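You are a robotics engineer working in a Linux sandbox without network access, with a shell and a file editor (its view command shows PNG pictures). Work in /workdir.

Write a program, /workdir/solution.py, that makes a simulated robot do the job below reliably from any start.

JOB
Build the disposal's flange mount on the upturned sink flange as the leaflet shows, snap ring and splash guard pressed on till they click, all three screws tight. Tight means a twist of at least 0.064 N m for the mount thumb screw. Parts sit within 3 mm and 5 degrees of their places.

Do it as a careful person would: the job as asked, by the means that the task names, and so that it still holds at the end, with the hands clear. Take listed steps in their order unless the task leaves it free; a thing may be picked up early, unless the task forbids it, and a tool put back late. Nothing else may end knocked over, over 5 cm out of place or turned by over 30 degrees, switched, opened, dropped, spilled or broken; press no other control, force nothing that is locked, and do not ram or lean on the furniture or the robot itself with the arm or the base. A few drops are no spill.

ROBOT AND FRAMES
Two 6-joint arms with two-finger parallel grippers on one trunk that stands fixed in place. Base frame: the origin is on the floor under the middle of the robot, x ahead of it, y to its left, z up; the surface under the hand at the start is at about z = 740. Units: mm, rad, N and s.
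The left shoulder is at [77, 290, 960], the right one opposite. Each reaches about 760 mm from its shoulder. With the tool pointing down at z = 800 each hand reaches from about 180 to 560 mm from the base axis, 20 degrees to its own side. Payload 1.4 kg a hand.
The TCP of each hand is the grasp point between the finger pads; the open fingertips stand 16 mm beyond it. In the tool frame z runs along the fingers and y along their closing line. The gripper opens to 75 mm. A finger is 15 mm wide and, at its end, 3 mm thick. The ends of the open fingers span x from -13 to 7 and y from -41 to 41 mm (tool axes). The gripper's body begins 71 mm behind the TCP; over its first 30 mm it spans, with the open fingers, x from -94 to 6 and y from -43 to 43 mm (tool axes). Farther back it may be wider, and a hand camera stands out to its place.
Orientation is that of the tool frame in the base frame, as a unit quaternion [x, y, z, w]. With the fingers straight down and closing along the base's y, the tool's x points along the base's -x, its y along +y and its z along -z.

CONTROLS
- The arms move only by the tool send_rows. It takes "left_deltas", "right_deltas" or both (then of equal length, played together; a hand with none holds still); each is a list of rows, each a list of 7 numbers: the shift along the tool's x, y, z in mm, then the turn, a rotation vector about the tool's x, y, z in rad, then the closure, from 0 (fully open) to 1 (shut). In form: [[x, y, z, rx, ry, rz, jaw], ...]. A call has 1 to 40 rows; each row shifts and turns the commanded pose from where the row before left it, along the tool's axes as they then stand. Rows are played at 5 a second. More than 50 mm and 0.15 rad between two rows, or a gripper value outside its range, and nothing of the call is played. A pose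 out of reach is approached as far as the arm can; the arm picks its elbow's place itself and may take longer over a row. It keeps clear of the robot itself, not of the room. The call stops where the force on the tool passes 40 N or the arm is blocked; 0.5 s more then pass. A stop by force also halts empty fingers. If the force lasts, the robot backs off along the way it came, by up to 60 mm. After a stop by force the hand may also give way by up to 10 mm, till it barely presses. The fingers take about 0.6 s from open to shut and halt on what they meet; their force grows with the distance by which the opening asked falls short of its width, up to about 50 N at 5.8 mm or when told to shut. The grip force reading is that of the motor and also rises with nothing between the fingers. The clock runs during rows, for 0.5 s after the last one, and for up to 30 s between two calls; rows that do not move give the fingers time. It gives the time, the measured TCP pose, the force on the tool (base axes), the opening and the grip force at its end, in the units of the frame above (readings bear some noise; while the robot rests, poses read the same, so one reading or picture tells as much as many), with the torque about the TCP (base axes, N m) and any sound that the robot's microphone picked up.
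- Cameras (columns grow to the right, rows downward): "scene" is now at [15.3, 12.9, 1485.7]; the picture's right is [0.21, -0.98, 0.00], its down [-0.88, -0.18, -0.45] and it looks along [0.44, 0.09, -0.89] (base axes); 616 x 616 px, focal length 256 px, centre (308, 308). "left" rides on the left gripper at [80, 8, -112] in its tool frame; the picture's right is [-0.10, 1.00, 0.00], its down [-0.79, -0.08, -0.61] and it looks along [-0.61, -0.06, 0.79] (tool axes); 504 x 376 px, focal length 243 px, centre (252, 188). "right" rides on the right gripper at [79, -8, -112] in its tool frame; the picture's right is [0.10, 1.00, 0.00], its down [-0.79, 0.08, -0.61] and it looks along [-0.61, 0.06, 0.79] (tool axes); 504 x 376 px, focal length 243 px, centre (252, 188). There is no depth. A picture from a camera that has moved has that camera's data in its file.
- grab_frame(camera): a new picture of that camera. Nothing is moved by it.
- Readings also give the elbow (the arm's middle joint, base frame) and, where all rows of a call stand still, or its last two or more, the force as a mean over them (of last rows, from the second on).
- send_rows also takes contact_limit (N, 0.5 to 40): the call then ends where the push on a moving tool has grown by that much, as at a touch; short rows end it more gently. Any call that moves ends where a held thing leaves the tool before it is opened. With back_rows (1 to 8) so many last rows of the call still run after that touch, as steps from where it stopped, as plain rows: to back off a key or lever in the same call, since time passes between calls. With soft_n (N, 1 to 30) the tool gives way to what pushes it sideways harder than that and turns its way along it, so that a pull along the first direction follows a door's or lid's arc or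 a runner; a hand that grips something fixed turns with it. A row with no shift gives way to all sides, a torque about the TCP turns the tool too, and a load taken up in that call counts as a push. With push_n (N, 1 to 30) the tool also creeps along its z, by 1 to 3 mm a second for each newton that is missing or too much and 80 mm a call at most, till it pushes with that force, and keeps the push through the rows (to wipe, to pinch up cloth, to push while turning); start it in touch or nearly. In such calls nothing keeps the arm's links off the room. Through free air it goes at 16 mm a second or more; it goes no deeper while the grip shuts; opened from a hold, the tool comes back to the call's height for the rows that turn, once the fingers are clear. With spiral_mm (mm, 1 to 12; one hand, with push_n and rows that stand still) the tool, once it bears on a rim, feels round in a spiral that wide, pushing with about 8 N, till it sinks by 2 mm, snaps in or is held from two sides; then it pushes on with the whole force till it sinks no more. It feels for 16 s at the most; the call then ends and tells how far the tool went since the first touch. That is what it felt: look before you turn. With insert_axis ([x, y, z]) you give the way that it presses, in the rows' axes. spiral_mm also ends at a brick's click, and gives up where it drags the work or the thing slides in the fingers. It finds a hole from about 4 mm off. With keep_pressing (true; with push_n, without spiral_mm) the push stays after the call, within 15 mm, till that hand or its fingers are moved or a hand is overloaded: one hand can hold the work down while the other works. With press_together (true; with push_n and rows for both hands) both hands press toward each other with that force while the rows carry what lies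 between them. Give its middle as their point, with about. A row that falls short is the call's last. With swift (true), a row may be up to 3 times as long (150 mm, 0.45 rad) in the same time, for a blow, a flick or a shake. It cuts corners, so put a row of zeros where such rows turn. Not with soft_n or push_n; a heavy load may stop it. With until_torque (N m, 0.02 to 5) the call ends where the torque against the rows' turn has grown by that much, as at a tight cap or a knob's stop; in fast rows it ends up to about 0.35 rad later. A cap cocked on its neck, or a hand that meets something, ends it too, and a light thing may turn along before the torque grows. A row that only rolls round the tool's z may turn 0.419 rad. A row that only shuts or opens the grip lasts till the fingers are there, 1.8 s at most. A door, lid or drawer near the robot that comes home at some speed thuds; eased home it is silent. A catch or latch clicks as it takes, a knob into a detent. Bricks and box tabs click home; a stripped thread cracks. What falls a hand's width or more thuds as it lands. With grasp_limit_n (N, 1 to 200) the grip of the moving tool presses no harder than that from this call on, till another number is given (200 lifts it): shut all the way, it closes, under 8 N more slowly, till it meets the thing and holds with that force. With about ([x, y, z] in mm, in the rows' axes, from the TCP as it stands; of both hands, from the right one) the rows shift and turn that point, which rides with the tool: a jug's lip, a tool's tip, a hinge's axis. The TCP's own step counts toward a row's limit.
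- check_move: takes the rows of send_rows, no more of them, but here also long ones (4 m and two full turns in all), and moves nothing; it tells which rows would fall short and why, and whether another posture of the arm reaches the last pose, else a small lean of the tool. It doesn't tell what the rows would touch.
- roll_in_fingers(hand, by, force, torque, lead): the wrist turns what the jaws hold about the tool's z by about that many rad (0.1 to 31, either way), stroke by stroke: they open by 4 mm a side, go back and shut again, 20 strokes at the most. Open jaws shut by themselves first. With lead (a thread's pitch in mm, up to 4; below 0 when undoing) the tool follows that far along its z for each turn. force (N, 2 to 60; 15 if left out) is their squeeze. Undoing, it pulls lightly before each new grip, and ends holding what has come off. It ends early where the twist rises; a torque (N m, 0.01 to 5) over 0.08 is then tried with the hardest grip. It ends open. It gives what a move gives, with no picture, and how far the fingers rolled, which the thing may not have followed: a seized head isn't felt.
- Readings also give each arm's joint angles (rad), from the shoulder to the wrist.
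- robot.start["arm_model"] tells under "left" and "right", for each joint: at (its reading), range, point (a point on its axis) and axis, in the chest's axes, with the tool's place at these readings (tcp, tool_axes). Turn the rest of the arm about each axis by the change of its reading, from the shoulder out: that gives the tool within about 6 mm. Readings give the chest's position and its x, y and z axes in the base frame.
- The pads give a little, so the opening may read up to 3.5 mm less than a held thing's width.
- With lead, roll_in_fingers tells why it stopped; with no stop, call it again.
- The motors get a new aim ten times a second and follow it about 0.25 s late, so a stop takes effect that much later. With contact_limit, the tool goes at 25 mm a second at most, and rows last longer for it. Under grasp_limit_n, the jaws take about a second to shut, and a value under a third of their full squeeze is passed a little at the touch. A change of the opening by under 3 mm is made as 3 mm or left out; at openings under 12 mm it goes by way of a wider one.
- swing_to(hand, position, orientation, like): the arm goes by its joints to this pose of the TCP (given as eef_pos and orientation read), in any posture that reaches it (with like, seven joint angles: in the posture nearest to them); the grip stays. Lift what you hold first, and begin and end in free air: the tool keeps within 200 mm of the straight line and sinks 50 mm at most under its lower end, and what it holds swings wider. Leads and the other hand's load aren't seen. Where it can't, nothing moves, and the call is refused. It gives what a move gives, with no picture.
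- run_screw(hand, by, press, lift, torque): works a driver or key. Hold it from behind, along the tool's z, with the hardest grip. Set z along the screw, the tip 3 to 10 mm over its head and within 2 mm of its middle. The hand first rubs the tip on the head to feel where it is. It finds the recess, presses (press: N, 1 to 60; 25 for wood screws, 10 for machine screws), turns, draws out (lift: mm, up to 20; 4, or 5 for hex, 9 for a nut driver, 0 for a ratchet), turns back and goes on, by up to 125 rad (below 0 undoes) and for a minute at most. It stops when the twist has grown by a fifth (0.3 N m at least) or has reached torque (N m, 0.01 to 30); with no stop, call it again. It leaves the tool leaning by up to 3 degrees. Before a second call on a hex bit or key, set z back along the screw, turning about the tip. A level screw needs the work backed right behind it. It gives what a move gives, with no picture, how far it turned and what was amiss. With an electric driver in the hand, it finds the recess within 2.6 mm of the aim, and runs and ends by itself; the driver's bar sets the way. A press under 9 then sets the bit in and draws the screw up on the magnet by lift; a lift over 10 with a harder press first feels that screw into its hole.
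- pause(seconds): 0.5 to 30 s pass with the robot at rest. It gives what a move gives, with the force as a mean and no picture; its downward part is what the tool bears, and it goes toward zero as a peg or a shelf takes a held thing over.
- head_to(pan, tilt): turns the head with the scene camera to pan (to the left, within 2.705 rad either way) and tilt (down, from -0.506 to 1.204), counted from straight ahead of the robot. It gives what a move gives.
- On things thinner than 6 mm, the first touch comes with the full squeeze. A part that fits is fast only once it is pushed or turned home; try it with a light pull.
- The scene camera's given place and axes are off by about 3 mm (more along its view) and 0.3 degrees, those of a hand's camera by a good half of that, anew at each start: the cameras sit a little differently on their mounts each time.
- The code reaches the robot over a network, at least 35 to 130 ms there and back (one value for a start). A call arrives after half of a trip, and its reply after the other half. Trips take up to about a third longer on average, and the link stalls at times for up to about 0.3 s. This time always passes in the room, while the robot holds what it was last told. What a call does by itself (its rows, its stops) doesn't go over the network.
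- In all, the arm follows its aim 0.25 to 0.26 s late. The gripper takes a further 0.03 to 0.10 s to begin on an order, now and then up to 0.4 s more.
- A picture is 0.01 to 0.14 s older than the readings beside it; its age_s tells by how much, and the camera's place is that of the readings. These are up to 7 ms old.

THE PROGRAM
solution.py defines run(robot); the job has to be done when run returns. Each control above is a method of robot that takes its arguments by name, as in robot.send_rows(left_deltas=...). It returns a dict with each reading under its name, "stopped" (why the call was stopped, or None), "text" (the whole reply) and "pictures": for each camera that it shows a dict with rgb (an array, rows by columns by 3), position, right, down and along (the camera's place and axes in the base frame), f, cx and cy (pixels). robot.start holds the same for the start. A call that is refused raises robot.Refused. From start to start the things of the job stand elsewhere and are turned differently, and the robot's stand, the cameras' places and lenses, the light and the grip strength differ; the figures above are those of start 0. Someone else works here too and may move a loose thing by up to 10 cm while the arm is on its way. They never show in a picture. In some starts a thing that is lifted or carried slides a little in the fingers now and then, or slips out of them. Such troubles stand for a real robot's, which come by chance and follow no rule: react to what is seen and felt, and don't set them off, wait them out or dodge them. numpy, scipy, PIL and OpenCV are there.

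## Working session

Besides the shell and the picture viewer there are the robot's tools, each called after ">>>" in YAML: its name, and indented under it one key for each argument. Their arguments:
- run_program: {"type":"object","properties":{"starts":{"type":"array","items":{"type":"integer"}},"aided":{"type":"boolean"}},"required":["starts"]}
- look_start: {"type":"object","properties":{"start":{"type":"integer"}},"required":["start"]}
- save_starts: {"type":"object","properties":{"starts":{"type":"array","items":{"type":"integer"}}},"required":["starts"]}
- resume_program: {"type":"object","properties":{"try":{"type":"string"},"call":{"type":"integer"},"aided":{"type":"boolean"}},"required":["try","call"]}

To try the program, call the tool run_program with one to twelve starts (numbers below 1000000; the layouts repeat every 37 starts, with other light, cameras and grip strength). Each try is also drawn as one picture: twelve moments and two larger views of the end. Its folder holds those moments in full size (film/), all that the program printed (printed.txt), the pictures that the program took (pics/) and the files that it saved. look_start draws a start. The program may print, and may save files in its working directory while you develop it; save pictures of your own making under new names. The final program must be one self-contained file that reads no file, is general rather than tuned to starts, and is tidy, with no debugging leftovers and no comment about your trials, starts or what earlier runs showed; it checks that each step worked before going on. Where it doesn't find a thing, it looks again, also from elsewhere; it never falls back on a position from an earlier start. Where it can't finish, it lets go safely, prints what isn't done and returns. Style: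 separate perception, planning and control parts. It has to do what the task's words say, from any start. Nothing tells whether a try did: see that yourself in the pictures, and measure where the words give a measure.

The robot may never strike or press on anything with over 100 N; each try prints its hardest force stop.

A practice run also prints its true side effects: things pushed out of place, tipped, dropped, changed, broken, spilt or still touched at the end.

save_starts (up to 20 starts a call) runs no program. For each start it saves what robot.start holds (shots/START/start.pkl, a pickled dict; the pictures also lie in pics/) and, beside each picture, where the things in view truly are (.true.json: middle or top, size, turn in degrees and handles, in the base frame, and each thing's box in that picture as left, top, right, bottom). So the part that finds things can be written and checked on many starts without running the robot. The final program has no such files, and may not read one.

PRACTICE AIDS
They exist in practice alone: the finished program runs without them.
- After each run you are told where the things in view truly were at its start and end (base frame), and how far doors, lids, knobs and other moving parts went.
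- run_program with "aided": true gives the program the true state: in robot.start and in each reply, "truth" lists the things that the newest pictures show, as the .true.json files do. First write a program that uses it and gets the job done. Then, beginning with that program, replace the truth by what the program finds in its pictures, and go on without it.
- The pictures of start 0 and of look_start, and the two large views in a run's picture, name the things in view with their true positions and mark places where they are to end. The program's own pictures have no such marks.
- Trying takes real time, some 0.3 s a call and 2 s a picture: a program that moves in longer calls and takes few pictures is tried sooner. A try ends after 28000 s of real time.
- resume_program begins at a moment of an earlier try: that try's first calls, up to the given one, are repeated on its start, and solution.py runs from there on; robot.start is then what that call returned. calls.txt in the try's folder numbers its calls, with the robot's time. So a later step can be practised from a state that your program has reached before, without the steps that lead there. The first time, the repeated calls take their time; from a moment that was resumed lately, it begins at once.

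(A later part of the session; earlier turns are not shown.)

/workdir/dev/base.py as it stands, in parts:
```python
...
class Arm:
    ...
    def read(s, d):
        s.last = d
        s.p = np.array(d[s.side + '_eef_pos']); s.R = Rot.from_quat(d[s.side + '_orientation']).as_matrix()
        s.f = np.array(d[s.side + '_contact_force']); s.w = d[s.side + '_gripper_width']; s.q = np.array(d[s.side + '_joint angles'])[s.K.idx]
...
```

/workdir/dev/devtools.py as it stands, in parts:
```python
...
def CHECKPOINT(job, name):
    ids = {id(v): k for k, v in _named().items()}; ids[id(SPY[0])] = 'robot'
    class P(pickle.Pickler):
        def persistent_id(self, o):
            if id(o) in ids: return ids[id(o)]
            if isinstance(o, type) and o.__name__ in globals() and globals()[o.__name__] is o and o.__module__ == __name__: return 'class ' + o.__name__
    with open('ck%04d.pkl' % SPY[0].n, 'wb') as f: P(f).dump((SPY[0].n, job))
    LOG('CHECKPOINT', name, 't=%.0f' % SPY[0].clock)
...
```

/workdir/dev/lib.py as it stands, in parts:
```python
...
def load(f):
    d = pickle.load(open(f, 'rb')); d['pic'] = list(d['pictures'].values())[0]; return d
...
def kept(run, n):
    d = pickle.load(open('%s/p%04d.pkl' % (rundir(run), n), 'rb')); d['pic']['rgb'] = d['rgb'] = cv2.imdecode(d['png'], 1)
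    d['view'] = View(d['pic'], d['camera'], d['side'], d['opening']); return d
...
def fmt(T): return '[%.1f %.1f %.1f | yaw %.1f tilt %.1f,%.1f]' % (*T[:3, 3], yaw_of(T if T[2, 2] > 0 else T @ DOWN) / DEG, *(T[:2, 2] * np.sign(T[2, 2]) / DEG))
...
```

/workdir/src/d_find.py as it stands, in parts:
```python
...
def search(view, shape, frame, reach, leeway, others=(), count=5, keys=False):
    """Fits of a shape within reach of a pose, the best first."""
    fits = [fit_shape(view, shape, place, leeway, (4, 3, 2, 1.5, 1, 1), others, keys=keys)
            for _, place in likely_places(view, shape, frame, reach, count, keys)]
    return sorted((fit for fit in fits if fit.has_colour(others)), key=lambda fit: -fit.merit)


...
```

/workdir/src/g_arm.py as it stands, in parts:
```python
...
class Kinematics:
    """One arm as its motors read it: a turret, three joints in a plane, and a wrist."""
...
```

```bash
cd /workdir; grep -vE " board | track |settle|held |found|refit|before stroke| stroke h" runs/043_start1/out.txt | cut -c1-190 | awk '!/ lugs / || (NR<30 || NR>50)' | head -120; cat runs/043_start1/printed.txt
```

```text
 666 CHECKPOINT put in screw 3 t=0
 666    pull [0. 0. 0.]
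 666    lug 330.0 turn 119.99999999999999
 666    ring to go 120.0
 671       lugs sup 0.92 key 0.17 first 0.17 n 17 [-0.6 -0.4 40.1 | yaw 117.1 tilt 0.0,0.0] TRUE (-1 -0 40 y-3 t0)
 677       lugs sup 0.80 key 0.62 first 0.62 n 1 [-0.7 0.7 40.1 | yaw 175.6 tilt 0.0,-0.0] TRUE (-1 1 40 y56 t0)
 677    pushed: short 10.6 lead 5.4 fingers -178.1 [ 2.1 -1.7  0.6]
 679       lugs sup 0.43 key 0.19 first 0.08 n 17 [-0.9 0.2 40.1 | yaw 174.7 tilt 0.0,-0.0] TRUE (-1 1 40 y69 t0)
 679    pushed: short -2.6 lead 13.4 fingers -165.8 [ 2.4 -2.5 -0.1]
 682       lugs sup 0.89 key 0.26 first 0.26 n 17 [-0.2 0.5 40.0 | yaw -170.3 tilt -0.0,0.0] TRUE (-1 1 40 y69 t0)
 682    ring to go 47.4
 686       lugs sup 0.66 key 0.53 first 0.53 n 17 [-0.8 0.4 40.0 | yaw -171.2 tilt -0.0,-0.0] TRUE (-1 1 40 y69 t0)
 695       lugs sup 0.54 key 0.21 first 0.20 n 17 [-0.9 -0.0 40.0 | yaw -123.6 tilt -0.0,0.0] TRUE (-1 -0 40 y107 t0)
 695    pushed: short 7.9 lead 5.4 fingers -126.3 [ 1.7 -0.9 -1.3]
 697       lugs sup 0.62 key 0.34 first 0.07 n 17 [-1.1 -0.0 40.0 | yaw -113.7 tilt -0.0,-0.0] TRUE (-2 0 40 y114 t0)
 697    pushed: short 2.4 lead 11.7 fingers -120.8 [ 2.  -1.4  0.1]
 699       lugs sup 0.57 key 0.25 first 0.19 n 17 [-1.0 0.2 40.0 | yaw -111.1 tilt -0.0,-0.0] TRUE (-2 0 40 y115 t0)
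 699    pushed: short -0.1 lead 13.6 fingers -118.3 [ 1.7 -1.1  0.4]
 702       lugs sup 0.86 key 0.58 first 0.56 n 17 [-0.9 0.4 40.0 | yaw -136.4 tilt -0.0,0.0] TRUE (-2 0 40 y115 t0)
 702    ring to go 12.6
 707       lugs sup 0.81 key 0.72 first 0.35 n 5 [-0.4 0.6 40.0 | yaw -125.1 tilt -0.0,-0.0] TRUE (-2 0 40 y115 t0)
 715       lugs sup 0.76 key 0.66 first 0.66 n 1 [-1.0 0.2 40.0 | yaw -124.6 tilt -0.0,-0.0] TRUE (-2 1 40 y116 t0)
 715    pushed: short 0.8 lead 5.4 fingers -118.0 [ 2.6  0.1 -0.5]
 718       lugs sup 0.75 key 0.64 first 0.64 n 1 [-1.1 0.1 40.0 | yaw -124.6 tilt -0.0,-0.0] TRUE (-2 1 40 y116 t0)
 718    ring to go 0.8
 718    pull [0. 0. 0.]
 723    plan right 0.5 [-0.0 1.9 55.8 | yaw -90.0 tilt -0.0,19.6] turned False
 736    before grip miss [-0.15  0.59  0.27]
 737    gripped 18.5
 740    goal 285.0 0.0
 753    over [-0.5 -1.7 63.0 | yaw 0.2 tilt -0.3,0.2] f [1.4 0.8 0.9]
 762    over [0.1 -0.1 60.7 | yaw -0.1 tilt -0.3,-0.2] f [ 0.  -0.5  0.4]
 764    over [1.1 -1.8 56.3 | yaw -0.2 tilt -0.2,0.3] f [0.9 0.7 5.5]
 774    over [0.2 0.7 58.9 | yaw 0.1 tilt -0.1,0.0] f [-0.1 -1.3 -1.1]
 776    over [0.5 1.2 50.3 | yaw 0.1 tilt -0.2,0.1] f [-0.2  0.6  1.1]
 776    attempts 2
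 780       mounted thumb screw sup 0.78 share 0.83 [-52.1 -24.2 47.4 | yaw -154.4 tilt -1.7,-0.7] TRUE (45 -32 42 y159 t0) (3 57 42 y168 t0) (-53 -25 48 y45 t0)
 780 CHECKPOINT tighten screw 3 t=1232
 780    lug 330.0 turn 0.0
 780    ring to go 0.0
 780    strokes left 0 27
 785       mounted thumb screw sup 0.83 share 0.84 [-52.2 -24.8 47.7 | yaw -154.6 tilt -0.7,-0.3] TRUE (45 -32 42 y159 t0) (3 57 42 y168 t0) (-53 -25 48 y45 t0)
 792       lugs sup 0.79 key 0.74 first 0.74 n 1 [-1.1 -0.1 40.0 | yaw -124.8 tilt -0.0,-0.0] TRUE (-2 1 40 y116 t0)
 792       mounted thumb screw sup 0.75 share 0.83 [-52.0 -24.2 47.4 | yaw -154.8 tilt -0.6,-1.2] TRUE (45 -32 42 y159 t0) (3 57 42 y168 t0) (-53 -25 48 y45 t0)
 797       lugs sup 0.77 key 0.72 first 0.72 n 1 [-1.1 -0.5 40.0 | yaw -127.4 tilt -0.0,-0.0] TRUE (-2 0 40 y113 t0)
 797       mounted thumb screw sup 0.74 share 0.82 [-52.9 -21.8 46.5 | yaw -157.4 tilt -0.8,-1.1] TRUE (44 -35 42 y156 t0) (6 56 42 y165 t0) (-54 -22 46 y-163 t0)
 802       lugs sup 0.79 key 0.75 first 0.75 n 1 [-0.8 -0.5 40.0 | yaw -131.1 tilt -0.0,-0.0] TRUE (-2 -0 40 y109 t0)
 802       mounted thumb screw sup 0.83 share 0.80 [-54.5 -19.1 45.8 | yaw -161.1 tilt -0.5,-0.5] TRUE (42 -37 42 y153 t0) (10 56 42 y162 t0) (-55 -19 46 y-12 t0)
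 807       lugs sup 0.79 key 0.69 first 0.69 n 1 [-0.3 -1.1 40.0 | yaw -133.3 tilt -0.0,-0.0] TRUE (-0 -1 40 y107 t0)
 807       mounted thumb screw sup 0.81 share 0.80 [-55.1 -17.3 45.4 | yaw -163.3 tilt 0.4,-1.0] TRUE (41 -40 42 y151 t0) (12 55 42 y160 t0) (-55 -18 46 y139 t0)
 812       lugs sup 0.79 key 0.66 first 0.66 n 1 [-0.0 -0.9 40.0 | yaw -134.9 tilt -0.0,-0.0] TRUE (-0 -0 40 y105 t0)
 812       mounted thumb screw sup 0.78 share 0.80 [-54.8 -15.5 44.3 | yaw -164.9 tilt 0.0,-1.0] TRUE (41 -41 42 y149 t0) (14 54 42 y158 t0) (-55 -16 46 y-70 t0)
 821       lugs sup 0.79 key 0.66 first 0.66 n 1 [-0.5 -1.0 40.0 | yaw -135.0 tilt -0.0,-0.0] TRUE (-1 -1 40 y105 t0)
 821       mounted thumb screw sup 0.81 share 0.80 [-55.6 -15.3 43.7 | yaw -165.0 tilt -0.1,-0.8] TRUE (40 -41 42 y149 t0) (14 54 42 y158 t0) (-56 -16 44 y80 t0)
 826       lugs sup 0.76 key 0.62 first 0.62 n 1 [-0.9 -0.9 40.0 | yaw -136.2 tilt -0.0,-0.0] TRUE (-1 -1 40 y104 t0)
 826       mounted thumb screw sup 0.80 share 0.80 [-55.9 -14.4 42.9 | yaw -166.2 tilt -0.3,-0.6] TRUE (39 -41 42 y148 t0) (15 55 42 y157 t0) (-56 -14 44 y-130 t0)
 835       lugs sup 0.77 key 0.61 first 0.61 n 1 [-0.2 -1.1 40.0 | yaw -135.2 tilt -0.0,-0.0] TRUE (-0 -0 40 y105 t0)
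 835       mounted thumb screw sup 0.76 share 0.79 [-54.7 -14.8 42.0 | yaw -165.2 tilt -0.8,-0.7] TRUE (40 -41 42 y148 t0) (15 55 42 y157 t0) (-56 -16 44 y21 t0)
 840       lugs sup 0.79 key 0.64 first 0.64 n 1 [-0.3 -1.1 40.0 | yaw -135.6 tilt -0.0,-0.0] TRUE (-0 -0 40 y105 t0)
 840       mounted thumb screw sup 0.80 share 0.80 [-55.2 -14.5 41.9 | yaw -165.6 tilt -0.4,-1.3] TRUE (40 -41 42 y148 t0) (15 55 42 y157 t0) (-56 -15 42 y171 t0)
 845       lugs sup 0.77 key 0.61 first 0.61 n 1 [-0.4 -1.1 40.0 | yaw -136.5 tilt -0.0,-0.0] TRUE (-0 -0 40 y104 t0)
 845       mounted thumb screw sup 0.84 share 0.80 [-55.7 -14.0 41.4 | yaw -166.5 tilt 0.1,-1.2] TRUE (39 -41 42 y147 t0) (15 54 42 y156 t0) (-56 -15 42 y-39 t0)
 856       lugs sup 0.79 key 0.64 first 0.64 n 1 [-0.2 -1.1 40.0 | yaw -135.6 tilt -0.0,-0.0] TRUE (-0 -0 40 y105 t0)
 856       mounted thumb screw sup 0.80 share 0.80 [-55.1 -14.9 41.1 | yaw -165.6 tilt -0.2,-1.2] TRUE (40 -41 42 y148 t0) (15 55 42 y157 t0) (-56 -15 42 y111 t0)
 864    [t=1432 send_rows {'until_torque': 0.1}] ['stopped in row 11 (left hand): the torque grew by the amount asked; the commanded pose is now the measured one']
 868       lugs sup 0.75 key 0.56 first 0.56 n 17 [-0.2 -1.1 40.0 | yaw -134.8 tilt -0.0,-0.0] TRUE (-0 -1 40 y105 t0)
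 868       mounted thumb screw sup 0.70 share 0.80 [-54.8 -15.2 40.5 | yaw -164.8 tilt -1.4,-0.6] TRUE (41 -41 42 y149 t0) (14 54 42 y158 t0) (-56 -16 42 y40 t0)
 876    [t=1447 send_rows {'until_torque': 0.1}] ['stopped in row 4 (left hand): the torque grew by the amount asked; the commanded pose is now the measured one']
 880       lugs sup 0.82 key 0.79 first 0.79 n 1 [0.5 -0.5 40.0 | yaw -137.5 tilt -0.0,-0.0] TRUE (1 -0 40 y103 t0)
 880       mounted thumb screw sup 0.82 share 0.82 [-54.9 -12.8 41.5 | yaw -167.5 tilt -0.4,-1.1] TRUE (39 -42 42 y146 t0) (17 54 42 y155 t0) (-56 -13 42 y32 t0)
 880 CHECKPOINT set the mounting ring straight t=1450
 880    ring to go 17.5
 885       lugs sup 0.60 key 0.59 first 0.59 n 17 [0.2 -0.2 40.0 | yaw -137.5 tilt 0.0,-0.0] TRUE (1 -0 40 y103 t0)
 889       lugs sup 0.61 key 0.62 first 0.62 n 1 [-0.1 -1.3 40.0 | yaw -129.6 tilt 0.0,-0.0] TRUE (-0 -1 40 y111 t0)
 889    pushed: short 9.6 lead 5.4 fingers -122.5 [-0.8  1.6  0.4]
 891       lugs sup 0.64 key 0.59 first 0.59 n 17 [0.5 -0.7 40.0 | yaw -120.5 tilt 0.0,0.0] TRUE (1 -1 40 y119 t0)
 891    pushed: short 0.5 lead 13.0 fingers -114.3 [0.5 0.2 0.8]
 894       lugs sup 0.53 key 0.51 first 0.51 n 17 [0.4 -0.6 40.0 | yaw -120.8 tilt 0.0,-0.0] TRUE (1 -1 40 y119 t0)
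 894    ring to go 0.8
 894 CHECKPOINT put on the splash guard t=1475
 894    pull [0. 0. 0.]
 899       profile 5 peak 0.74 rival 0.09
 899    plan right 1.2 [29.3 20.4 29.9 | yaw -60.0 tilt -13.0,22.5] turned False
 912    before grip miss [-8.33  5.97 -5.12]
 919    before grip miss [-5.82  6.84 -4.27]
 926    before grip miss [-6.39  5.97 -2.94]
 927    gripped 2.5
 930    goal 135.0 0.0
 943    over [-1.6 0.1 79.6 | yaw -3.4 tilt 1.3,2.6] f [ 0.  -0.7  0.4]
 952    over [0.6 -3.1 79.3 | yaw 0.1 tilt -1.1,0.1] f [ 0.4  0.1 -0.1]
 961    over [1.6 -4.8 80.2 | yaw -0.4 tilt -1.0,0.8] f [-1.3 -1.8 -0.2]
 970    over [1.7 -2.8 81.1 | yaw -0.1 tilt -0.8,0.4] f [-0.2 -0.6 -0.1]
 972    over [2.7 -4.1 72.4 | yaw 0.2 tilt -0.5,0.8] f [0.2 0.5 1.6]
 982    over [0.9 -2.0 82.0 | yaw -0.3 tilt -0.8,0.7] f [-0.4 -0.2  0.1]
 991    over [-0.3 -1.2 78.3 | yaw -0.2 tilt -0.6,0.1] f [ 0.3 -0.5  0.3]
1000    over [-0.3 -1.8 80.7 | yaw 0.2 tilt -0.5,0.5] f [ 0.  -0.6  0.2]
1009    over [-0.3 -2.3 81.0 | yaw 0.1 tilt -0.5,0.6] f [ 1.  -0.5  0.9]
1011    over [0.4 -2.9 71.1 | yaw -0.5 tilt 0.5,3.8] f [1.9 1.3 2.2]
1021    over [1.3 -2.6 82.1 | yaw 0.1 tilt -0.7,0.4] f [0.8 0.3 1. ]
1030    over [-0.1 -0.6 78.8 | yaw -0.3 tilt -0.7,0.1] f [1.2 0.2 0. ]
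1039    over [-1.6 0.3 77.6 | yaw 0.0 tilt -0.6,0.3] f [ 0.2 -0.6  0.3]
1048    over [-0.5 -0.5 80.1 | yaw -0.2 tilt -0.3,0.3] f [0.1 0.6 0.7]
1050    over [-0.5 -0.1 69.9 | yaw -0.1 tilt -0.1,0.5] f [ 0.2 -1.   0.2]
1050    attempts 3
1054       lugs sup 0.49 key 0.33 first 0.15 n 17 [-1.0 -0.2 40.0 | yaw -116.5 tilt 0.0,-0.0] TRUE (-1 0 40 y120 t0)
1054       mounted splash guard sup 0.79 share 0.85 [0.2 -0.3 65.8 | yaw 135.0 tilt -0.3,0.0] TRUE (0 0 68 y59 t0)
1054 CHECKPOINT press the splash guard home t=1672
1064    tips [-2.68 -0.77 88.08]
1065       press 6 [-1.7  0.1  3.4] lead 18
1066       press 8 [1.1 0.  5.8] lead 24
1067       press 10 [-1.5  0.1  8.4] lead 31
1068       press 12 [-0.3  0.1 11.6] lead 37
1069       press 14 [-0.9  0.3 12.1] lead 44
1070       press 16 [ 1.7 -0.8 16.8] lead 50
1071       press 18 [ 0.   0.  15.9] lead 56
1072       press 20 [-0.3  0.5 18.5] lead 63
1073    [t=1696 send_rows {}] ['heard: snap']
1073       press 22 [ 0.   2.2 20.4] lead 68
1076       mounted splash guard sup 0.79 share 0.86 [-0.2 0.1 65.5 | yaw 135.0 tilt 0.3,-0.1] TRUE (0 0 66 y59 t0)
1078 END t=1704
```

View /workdir/runs/043_start1/film.png

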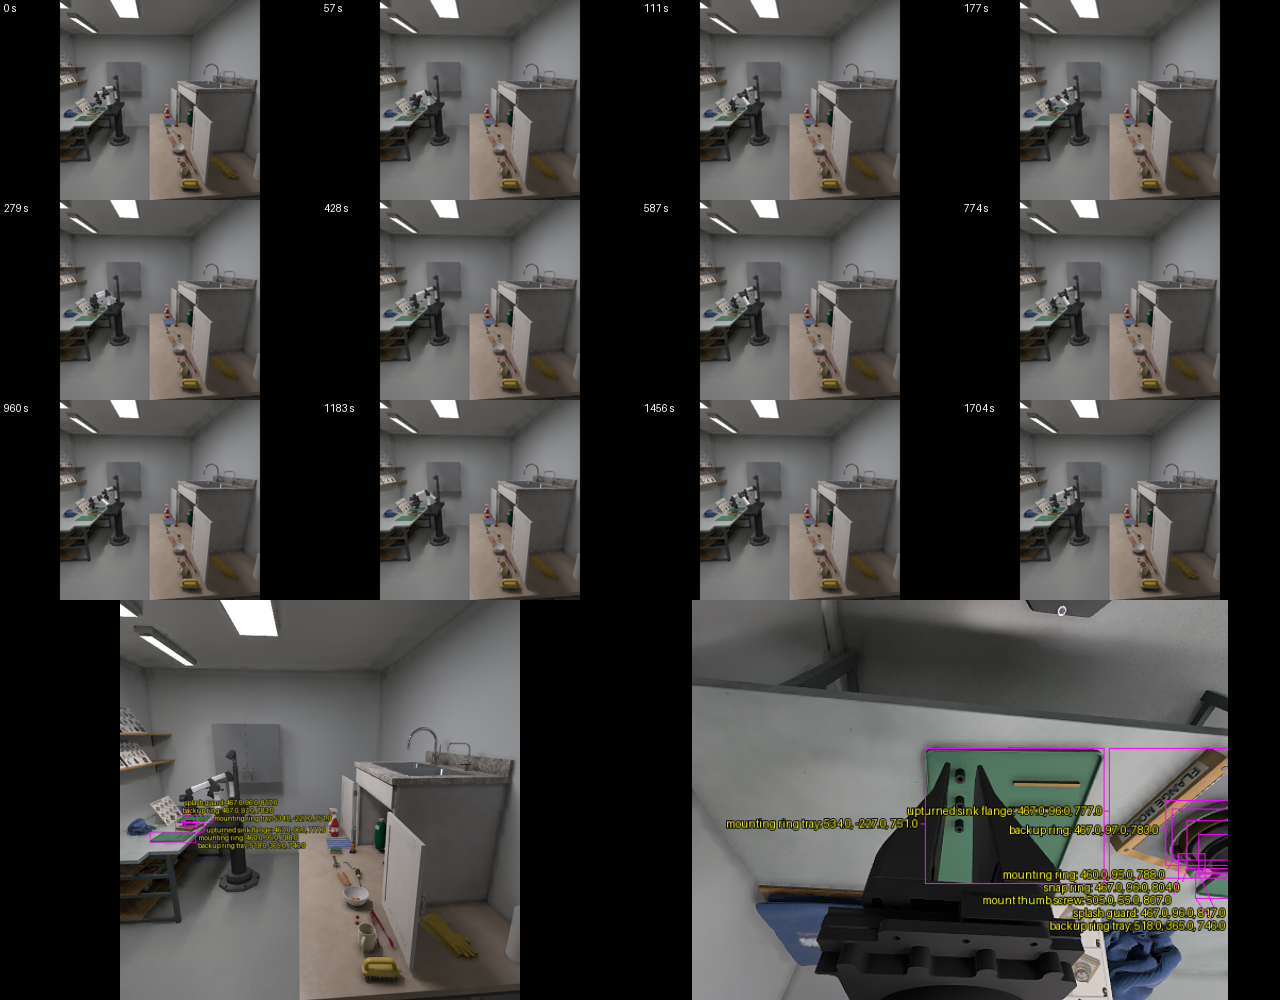

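```bash
cd /workdir; python3 dev/vm.py 3 f 043_start1 671 679 682 695 702 707 904 912 926; awk '$1>=894 && $1<=930' runs/043_start1/out.txt | cut -c1-200
```

```text
 894       board sup 0.96 merit 0.79 [470.8 88.0 741.3 | yaw -17.4 tilt 0.1,0.1] TRUE (467 96 740 y-17 t0)
 894       lugs sup 0.53 key 0.51 first 0.51 n 17 [0.4 -0.6 40.0 | yaw -120.8 tilt 0.0,-0.0] TRUE (1 -1 40 y119 t0)
 894    ring to go 0.8
 894 CHECKPOINT put on the splash guard t=1475
 894    pull [0. 0. 0.]
 899       found splash guard sup 0.93 merit 0.93 [580.6 -308.3 742.8 | yaw -0.0 tilt 0.5,0.4] TRUE (579 -297 744 y-85 t0)
 899       profile 5 peak 0.74 rival 0.09
 899    plan right 1.2 [29.3 20.4 29.9 | yaw -60.0 tilt -13.0,22.5] turned False
 903       refit splash guard sup 0.91 first 0.91 share 1.00 [580.6 -310.3 743.8 | yaw 5.0 tilt 0.3,0.1] TRUE (579 -297 744 y-85 t0)
 905       refit splash guard sup 0.90 first 0.90 share 0.96 [580.8 -307.8 744.3 | yaw 5.0 tilt 0.2,0.1] TRUE (579 -297 744 y-85 t0)
 907       settle 0 miss [ 3.43 -4.09 -3.56] f [0.1 0.  0.3] sag [  6.43 -25.    25.   -18.67   0.39  -1.68]
 909       settle 1 miss [ 5.13 -0.13  3.4 ] f [1.  0.  0.2] sag [  6.89 -25.    25.   -22.03   0.18  -1.78]
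 911       settle 2 miss [ 7.29 -0.5   7.76] f [1.1 0.  1. ] sag [  7.45 -25.    25.   -25.    -0.25   0.12]
 912       refit splash guard sup 0.85 first 0.85 share 0.93 [580.5 -307.5 743.9 | yaw 5.0 tilt 0.3,0.1] TRUE (579 -297 744 y-85 t0)
 912    before grip miss [-8.33  5.97 -5.12]
 914       settle 0 miss [8.75 0.93 7.85] f [-0.8  1.   0.6] sag [  5.84 -25.    25.   -25.    -5.6   -1.21]
 916       settle 1 miss [ 7.52 -0.84  5.92] f [ 0.4 -0.7  0.8] sag [  7.71 -25.    25.   -25.    -3.44   0.52]
 918       settle 2 miss [7.25 1.13 6.31] f [1.5 0.  0.3] sag [  7.76 -25.    25.   -24.97  -2.5    0.59]
 919       refit splash guard sup 0.84 first 0.84 share 0.92 [580.6 -307.6 743.8 | yaw 5.0 tilt 0.3,0.1] TRUE (579 -296 744 y-86 t0)
 919    before grip miss [-5.82  6.84 -4.27]
 921       settle 0 miss [8.53 2.28 7.57] f [ 2.  -0.1  0.9] sag [  5.24 -25.    25.   -25.    -4.92  -3.86]
 923       settle 1 miss [ 8.3  -0.38  6.48] f [0.4 0.4 0.5] sag [  6.33 -25.    25.   -25.    -4.24  -1.81]
 925       settle 2 miss [ 6.92 -0.08  5.5 ] f [-0.1 -0.4 -0.3] sag [  7.13 -25.    25.   -25.    -3.12  -1.25]
 926       refit splash guard sup 0.85 first 0.85 share 0.92 [580.4 -307.5 743.9 | yaw 5.0 tilt 0.4,0.1] TRUE (579 -296 744 y-86 t0)
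 926    before grip miss [-6.39  5.97 -2.94]
 927    gripped 2.5
 930       held splash guard open 2.5 sup 0.45 slid [-3.68  5.28 -3.86 -0.83  0.96  1.67] 
 930    goal 135.0 0.0
```

View /workdir/m.png

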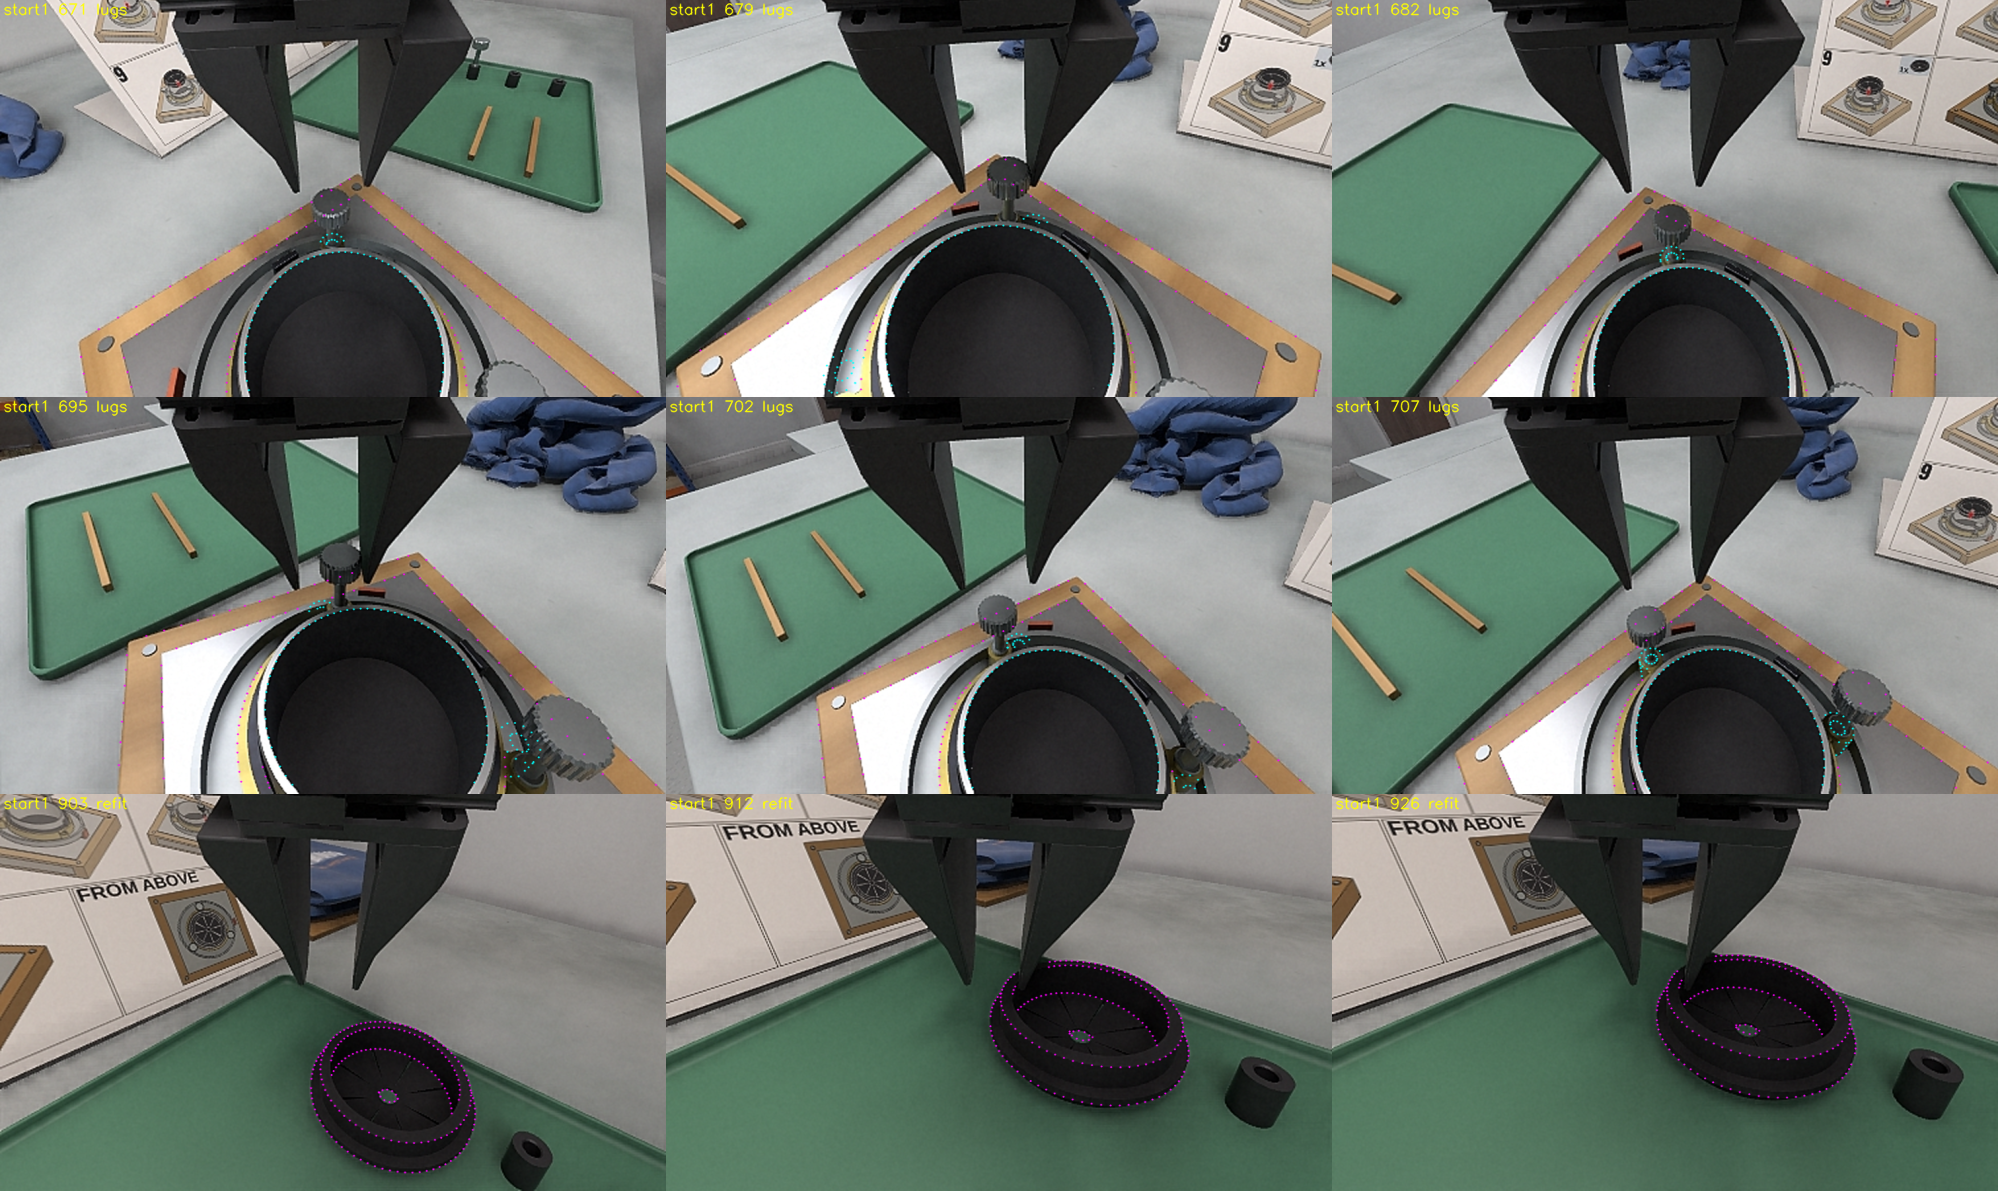

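```bash
cd /workdir; cat > dev/t11.py <<'EOF'
exec(open('/workdir/dev/lib.py').read())
np.set_printoptions(precision=3, suppress=True, linewidth=170)
d=pickle.load(open('shots/1/start.pkl','rb')); k=Kinematics(d['arm_model']['right'],np.array(d['chest position']))
print(k.limits.T, k.links)
for n in (899,903,905,912,919,926,930):
    p=kept('043_start1',n); print(n,p['joints'],p['way'],fmt(p['tool']))
EOF
python3 dev/t11.py; sed -n 900,915p runs/043_start1/calls.txt | cut -c1-400; head -3 runs/043_start1/calls.txt | cut -c1-300
```

```text
[[-2.583 -1.536  0.035 -1.536  0.035 -2.059]
 [ 3.019  2.059  3.054  1.536  3.107  2.059]] [ 19.962 +40.9j    20.5  +263.2j   248.549 +43.2j     0.443 -73.965j]
899 [-0.014  0.668  1.345  0.75   1.552 -0.008] [ 1.  1. -1. -1.  1.  1.] [538.6 -314.7 875.1 | yaw -1.6 tilt -19.5,0.9]
903 [0.1   1.154 0.646 1.095 1.959 0.984] [ 1.  1.  1. -1. -1. -1.] [610.4 -286.7 827.8 | yaw -54.6 tilt -13.5,22.0]
905 [0.088 1.165 0.756 0.962 1.951 0.978] [-1. -1.  1. -1. -1. -1.] [612.5 -288.0 794.5 | yaw -54.6 tilt -13.9,21.6]
912 [0.1   1.146 0.852 0.853 1.954 0.983] [ 1.  1.  1. -1.  1.  1.] [615.6 -285.3 781.8 | yaw -55.0 tilt -15.7,21.4]
919 [0.102 1.143 0.865 0.842 1.95  0.989] [ 1.  1.  1. -1.  1.  1.] [615.4 -283.5 779.9 | yaw -55.2 tilt -15.8,21.2]
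926 [0.099 1.148 0.857 0.848 1.949 0.988] [ 1.  1.  1. -1.  1.  1.] [615.2 -284.7 779.0 | yaw -55.2 tilt -15.6,21.2]
930 [0.095 1.187 0.517 1.121 1.965 0.99 ] [ 1. -1. -1.  1.  1.  1.] [628.9 -288.2 846.3 | yaw -56.0 tilt -16.8,22.0]
900 1485.2 s send_rows
901 1488.2 s send_rows
902 1489.3 s send_rows
903 1489.4 s grab_frame
904 1490.6 s send_rows
905 1490.6 s grab_frame
906 1491.8 s send_rows
907 1493.4 s send_rows
908 1494.6 s send_rows
909 1496.1 s send_rows
910 1497.3 s send_rows
911 1498.8 s send_rows
912 1498.9 s grab_frame
913 1500.1 s send_rows
914 1501.7 s send_rows
915 1502.8 s send_rows
1 0.1 s grab_frame
2 2.4 s send_rows
3 3.5 s send_rows
```

```bash
cd /workdir; cat > dev/s6.py <<'EOF'
import re,sys,glob,numpy as np
np.set_printoptions(precision=0,suppress=True)
for f in sorted(glob.glob('runs/%s_start*/out.txt'%sys.argv[1])):
    print(f); S=[]; name=''; side=''; stops=''
    for l in list(open(f))+['0 CHECKPOINT end t=0']:
        if 'CHECKPOINT' in l:
            if S and ('screw' in name or 'guard' in name or 'snap' in name): print('  %-32s %-6s'%(name,side),np.mean(S,0),stops)
            name=l.split('CHECKPOINT')[1].split(' t=')[0]; S=[]; stops=''
        m=re.search(r'(plan|strokes) (left|right)',l)
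        if m: side=m[2]
        m=re.search(r'stopped in row \d+ \((\w)',l)
        if m: stops+=m[1]
        m=re.search(r'settle [12].* sag \[(.*)\]',l)
        if m: S.append(list(map(float,m[1].split())))
EOF
python3 dev/s6.py 040
```

```text
runs/040_start0/out.txt
   put on the snap ring            right  [ 1.  1. -3. -0.  1.  2.] 
   press the snap ring home        right  [ 1.  4. -6. -3.  2.  5.] 
   put in screw 1                  right  [ 1.  1. -5.  2.  1. -0.] 
   tighten screw 1                 left   [ 0.  5. -7. -1.  1.  4.] ll
   put in screw 2                  right  [ 3. -3.  1. -4.  5. -4.] 
   tighten screw 2                 left   [ 1.  1. -1. -2. -1.  4.] ll
   put in screw 3                  right  [ 4. -1. -9. -1.  5. -5.] 
   tighten screw 3                 left   [-0.  2. -3. -1. -1.  0.] ll
   put on the splash guard         right  [ 10. -11.   0.   0.   6.   1.] 
   press the splash guard home     right  [ 1. -0.  0. -5.  3.  1.] 
runs/040_start1/out.txt
   put on the snap ring            right  [ 3.  4. -7.  1.  3.  1.] 
   press the snap ring home        right  [ 1.  6. -2. -2.  4.  6.] 
   put in screw 1                  right  [ 3. 12. -6. -1.  2.  1.] 
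   tighten screw 1                 left   [-1.  6. -7.  0.  1.  3.] ll
   put in screw 2                  right  [ 7.  4.  1. -1.  1.  0.] 
   tighten screw 2                 left   [  2.  -1. -10.   5.   1.   2.] ll
   put in screw 3                  left   [  5. -11.  16. -11.   2.  -0.] 
runs/040_start13/out.txt
   put on the snap ring            right  [ 1.  6. -7. -0.  3. -1.] 
   press the snap ring home        right  [-0.  5. -8.  2.  1.  1.] 
   put in screw 1                  right  [ 0.  4. -3. -1.  2. -2.] 
   tighten screw 1                 left   [-1.  2. -4. -1.  1. -0.] ll
   put in screw 2                  right  [ -8.  13. -15.   4.   6.  -6.] 
   tighten screw 2                 left   [ 0.  3. -6.  2.  1.  1.] ll
   put in screw 3                  right  [-10.  13. -15.   9.   7.  -7.] 
runs/040_start18/out.txt
   put on the snap ring            right  [ 2.  5. -4.  3.  1.  2.] 
   press the snap ring home        right  [ 0.  4. -6. -3.  2.  3.] 
   put in screw 1                  right  [ 2.  7.  2. -3.  0.  3.] 
   tighten screw 1                 left   [-3.  4. -6. -3. -0.  2.] ll
   put in screw 2                  right  [ 4. -3. -6.  6. -3.  6.] 
   tighten screw 2                 left   [ 1. -0. -2. -1.  1.  2.] ll
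   put in screw 3                  right  [ 6. -9.  2.  1. -7.  3.] 
   tighten screw 3                 left   [ 2.  2. -5.  0.  1.  3.] ll
   put on the splash guard         right  [ 11. -13.  10.  -1. -11.   3.] 
   press the splash guard home     right  [ 0. -2. -1. -2.  3.  1.] 
runs/040_start24/out.txt
   put on the snap ring            right  [ 1.  3. -2. -2.  3.  4.] 
   press the snap ring home        right  [ 2. -4.  7. -7.  3. -1.] 
   put in screw 1                  right  [ 3. -1.  1. -3.  4.  5.] 
   tighten screw 1                 left   [ 4. -0. -5.  1.  4.  2.] ll
   put in screw 2                  right  [ 4.  2. -7.  4.  3.  7.] 
   tighten screw 2                 left   [ 1.  4. -6.  1. -0. -3.] ll
   put in screw 3                  right  [  6. -15.  12.  -2.  -4.   6.] 
   tighten screw 3                 left   [  1.   6. -12.   4.   1.   0.] ll
   put on the splash guard         right  [ 10. -15.  16. -12. -13.   5.] 
runs/040_start31/out.txt
   put on the snap ring            right  [ 0.  2. -6. -1.  2. -1.] 
   put in screw 1                  right  [  1.   9. -12.   3.   0.   1.] 
   tighten screw 1                 left   [ 4.  0. -5. -0.  1.  6.] ll
   put in screw 2                  right  [-4.  7. -7. -1.  1. -0.] 
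   tighten screw 2                 left   [ 0.  6. -9.  2.  1. -2.] ll
   put in screw 3                  right  [ -9.  15. -16.   8.   2.  -8.] 
runs/040_start5/out.txt
   put on the snap ring            right  [ 1. -6. 12. -9. -2.  6.] 
   press the snap ring home        right  [ 3.  0.  1. -2.  1.  9.] 
   put in screw 1                  right  [ -2. -11.  15.  -9.  -0.   4.] 
   tighten screw 1                 right  [ 0. -2.  6. -7.  1.  5.] rr
   put in screw 2                  right  [ 0.  2. -3.  3.  2.  0.] 
   tighten screw 2                 left   [ 1.  1. -5.  1. -0.  4.] ll
   put in screw 3                  right  [ 5.  1. -5.  3. -2.  2.] 
   tighten screw 3                 right  [  0.   1. -11.   7.  -2.  -2.] rr
   put on the splash guard         right  [ -1.   4. -10.   6.  -2.   2.] 
   press the splash guard home     right  [  0.   5. -11.   6.   2.   0.] 
runs/040_start7/out.txt
   put on the snap ring            right  [-1.  2. -4.  0.  3. -1.] 
   put in screw 1                  right  [-3. -0.  2. -6.  2. -2.] 
   tighten screw 1                 right  [-2. -2.  5. -5.  3. -0.] rr
```

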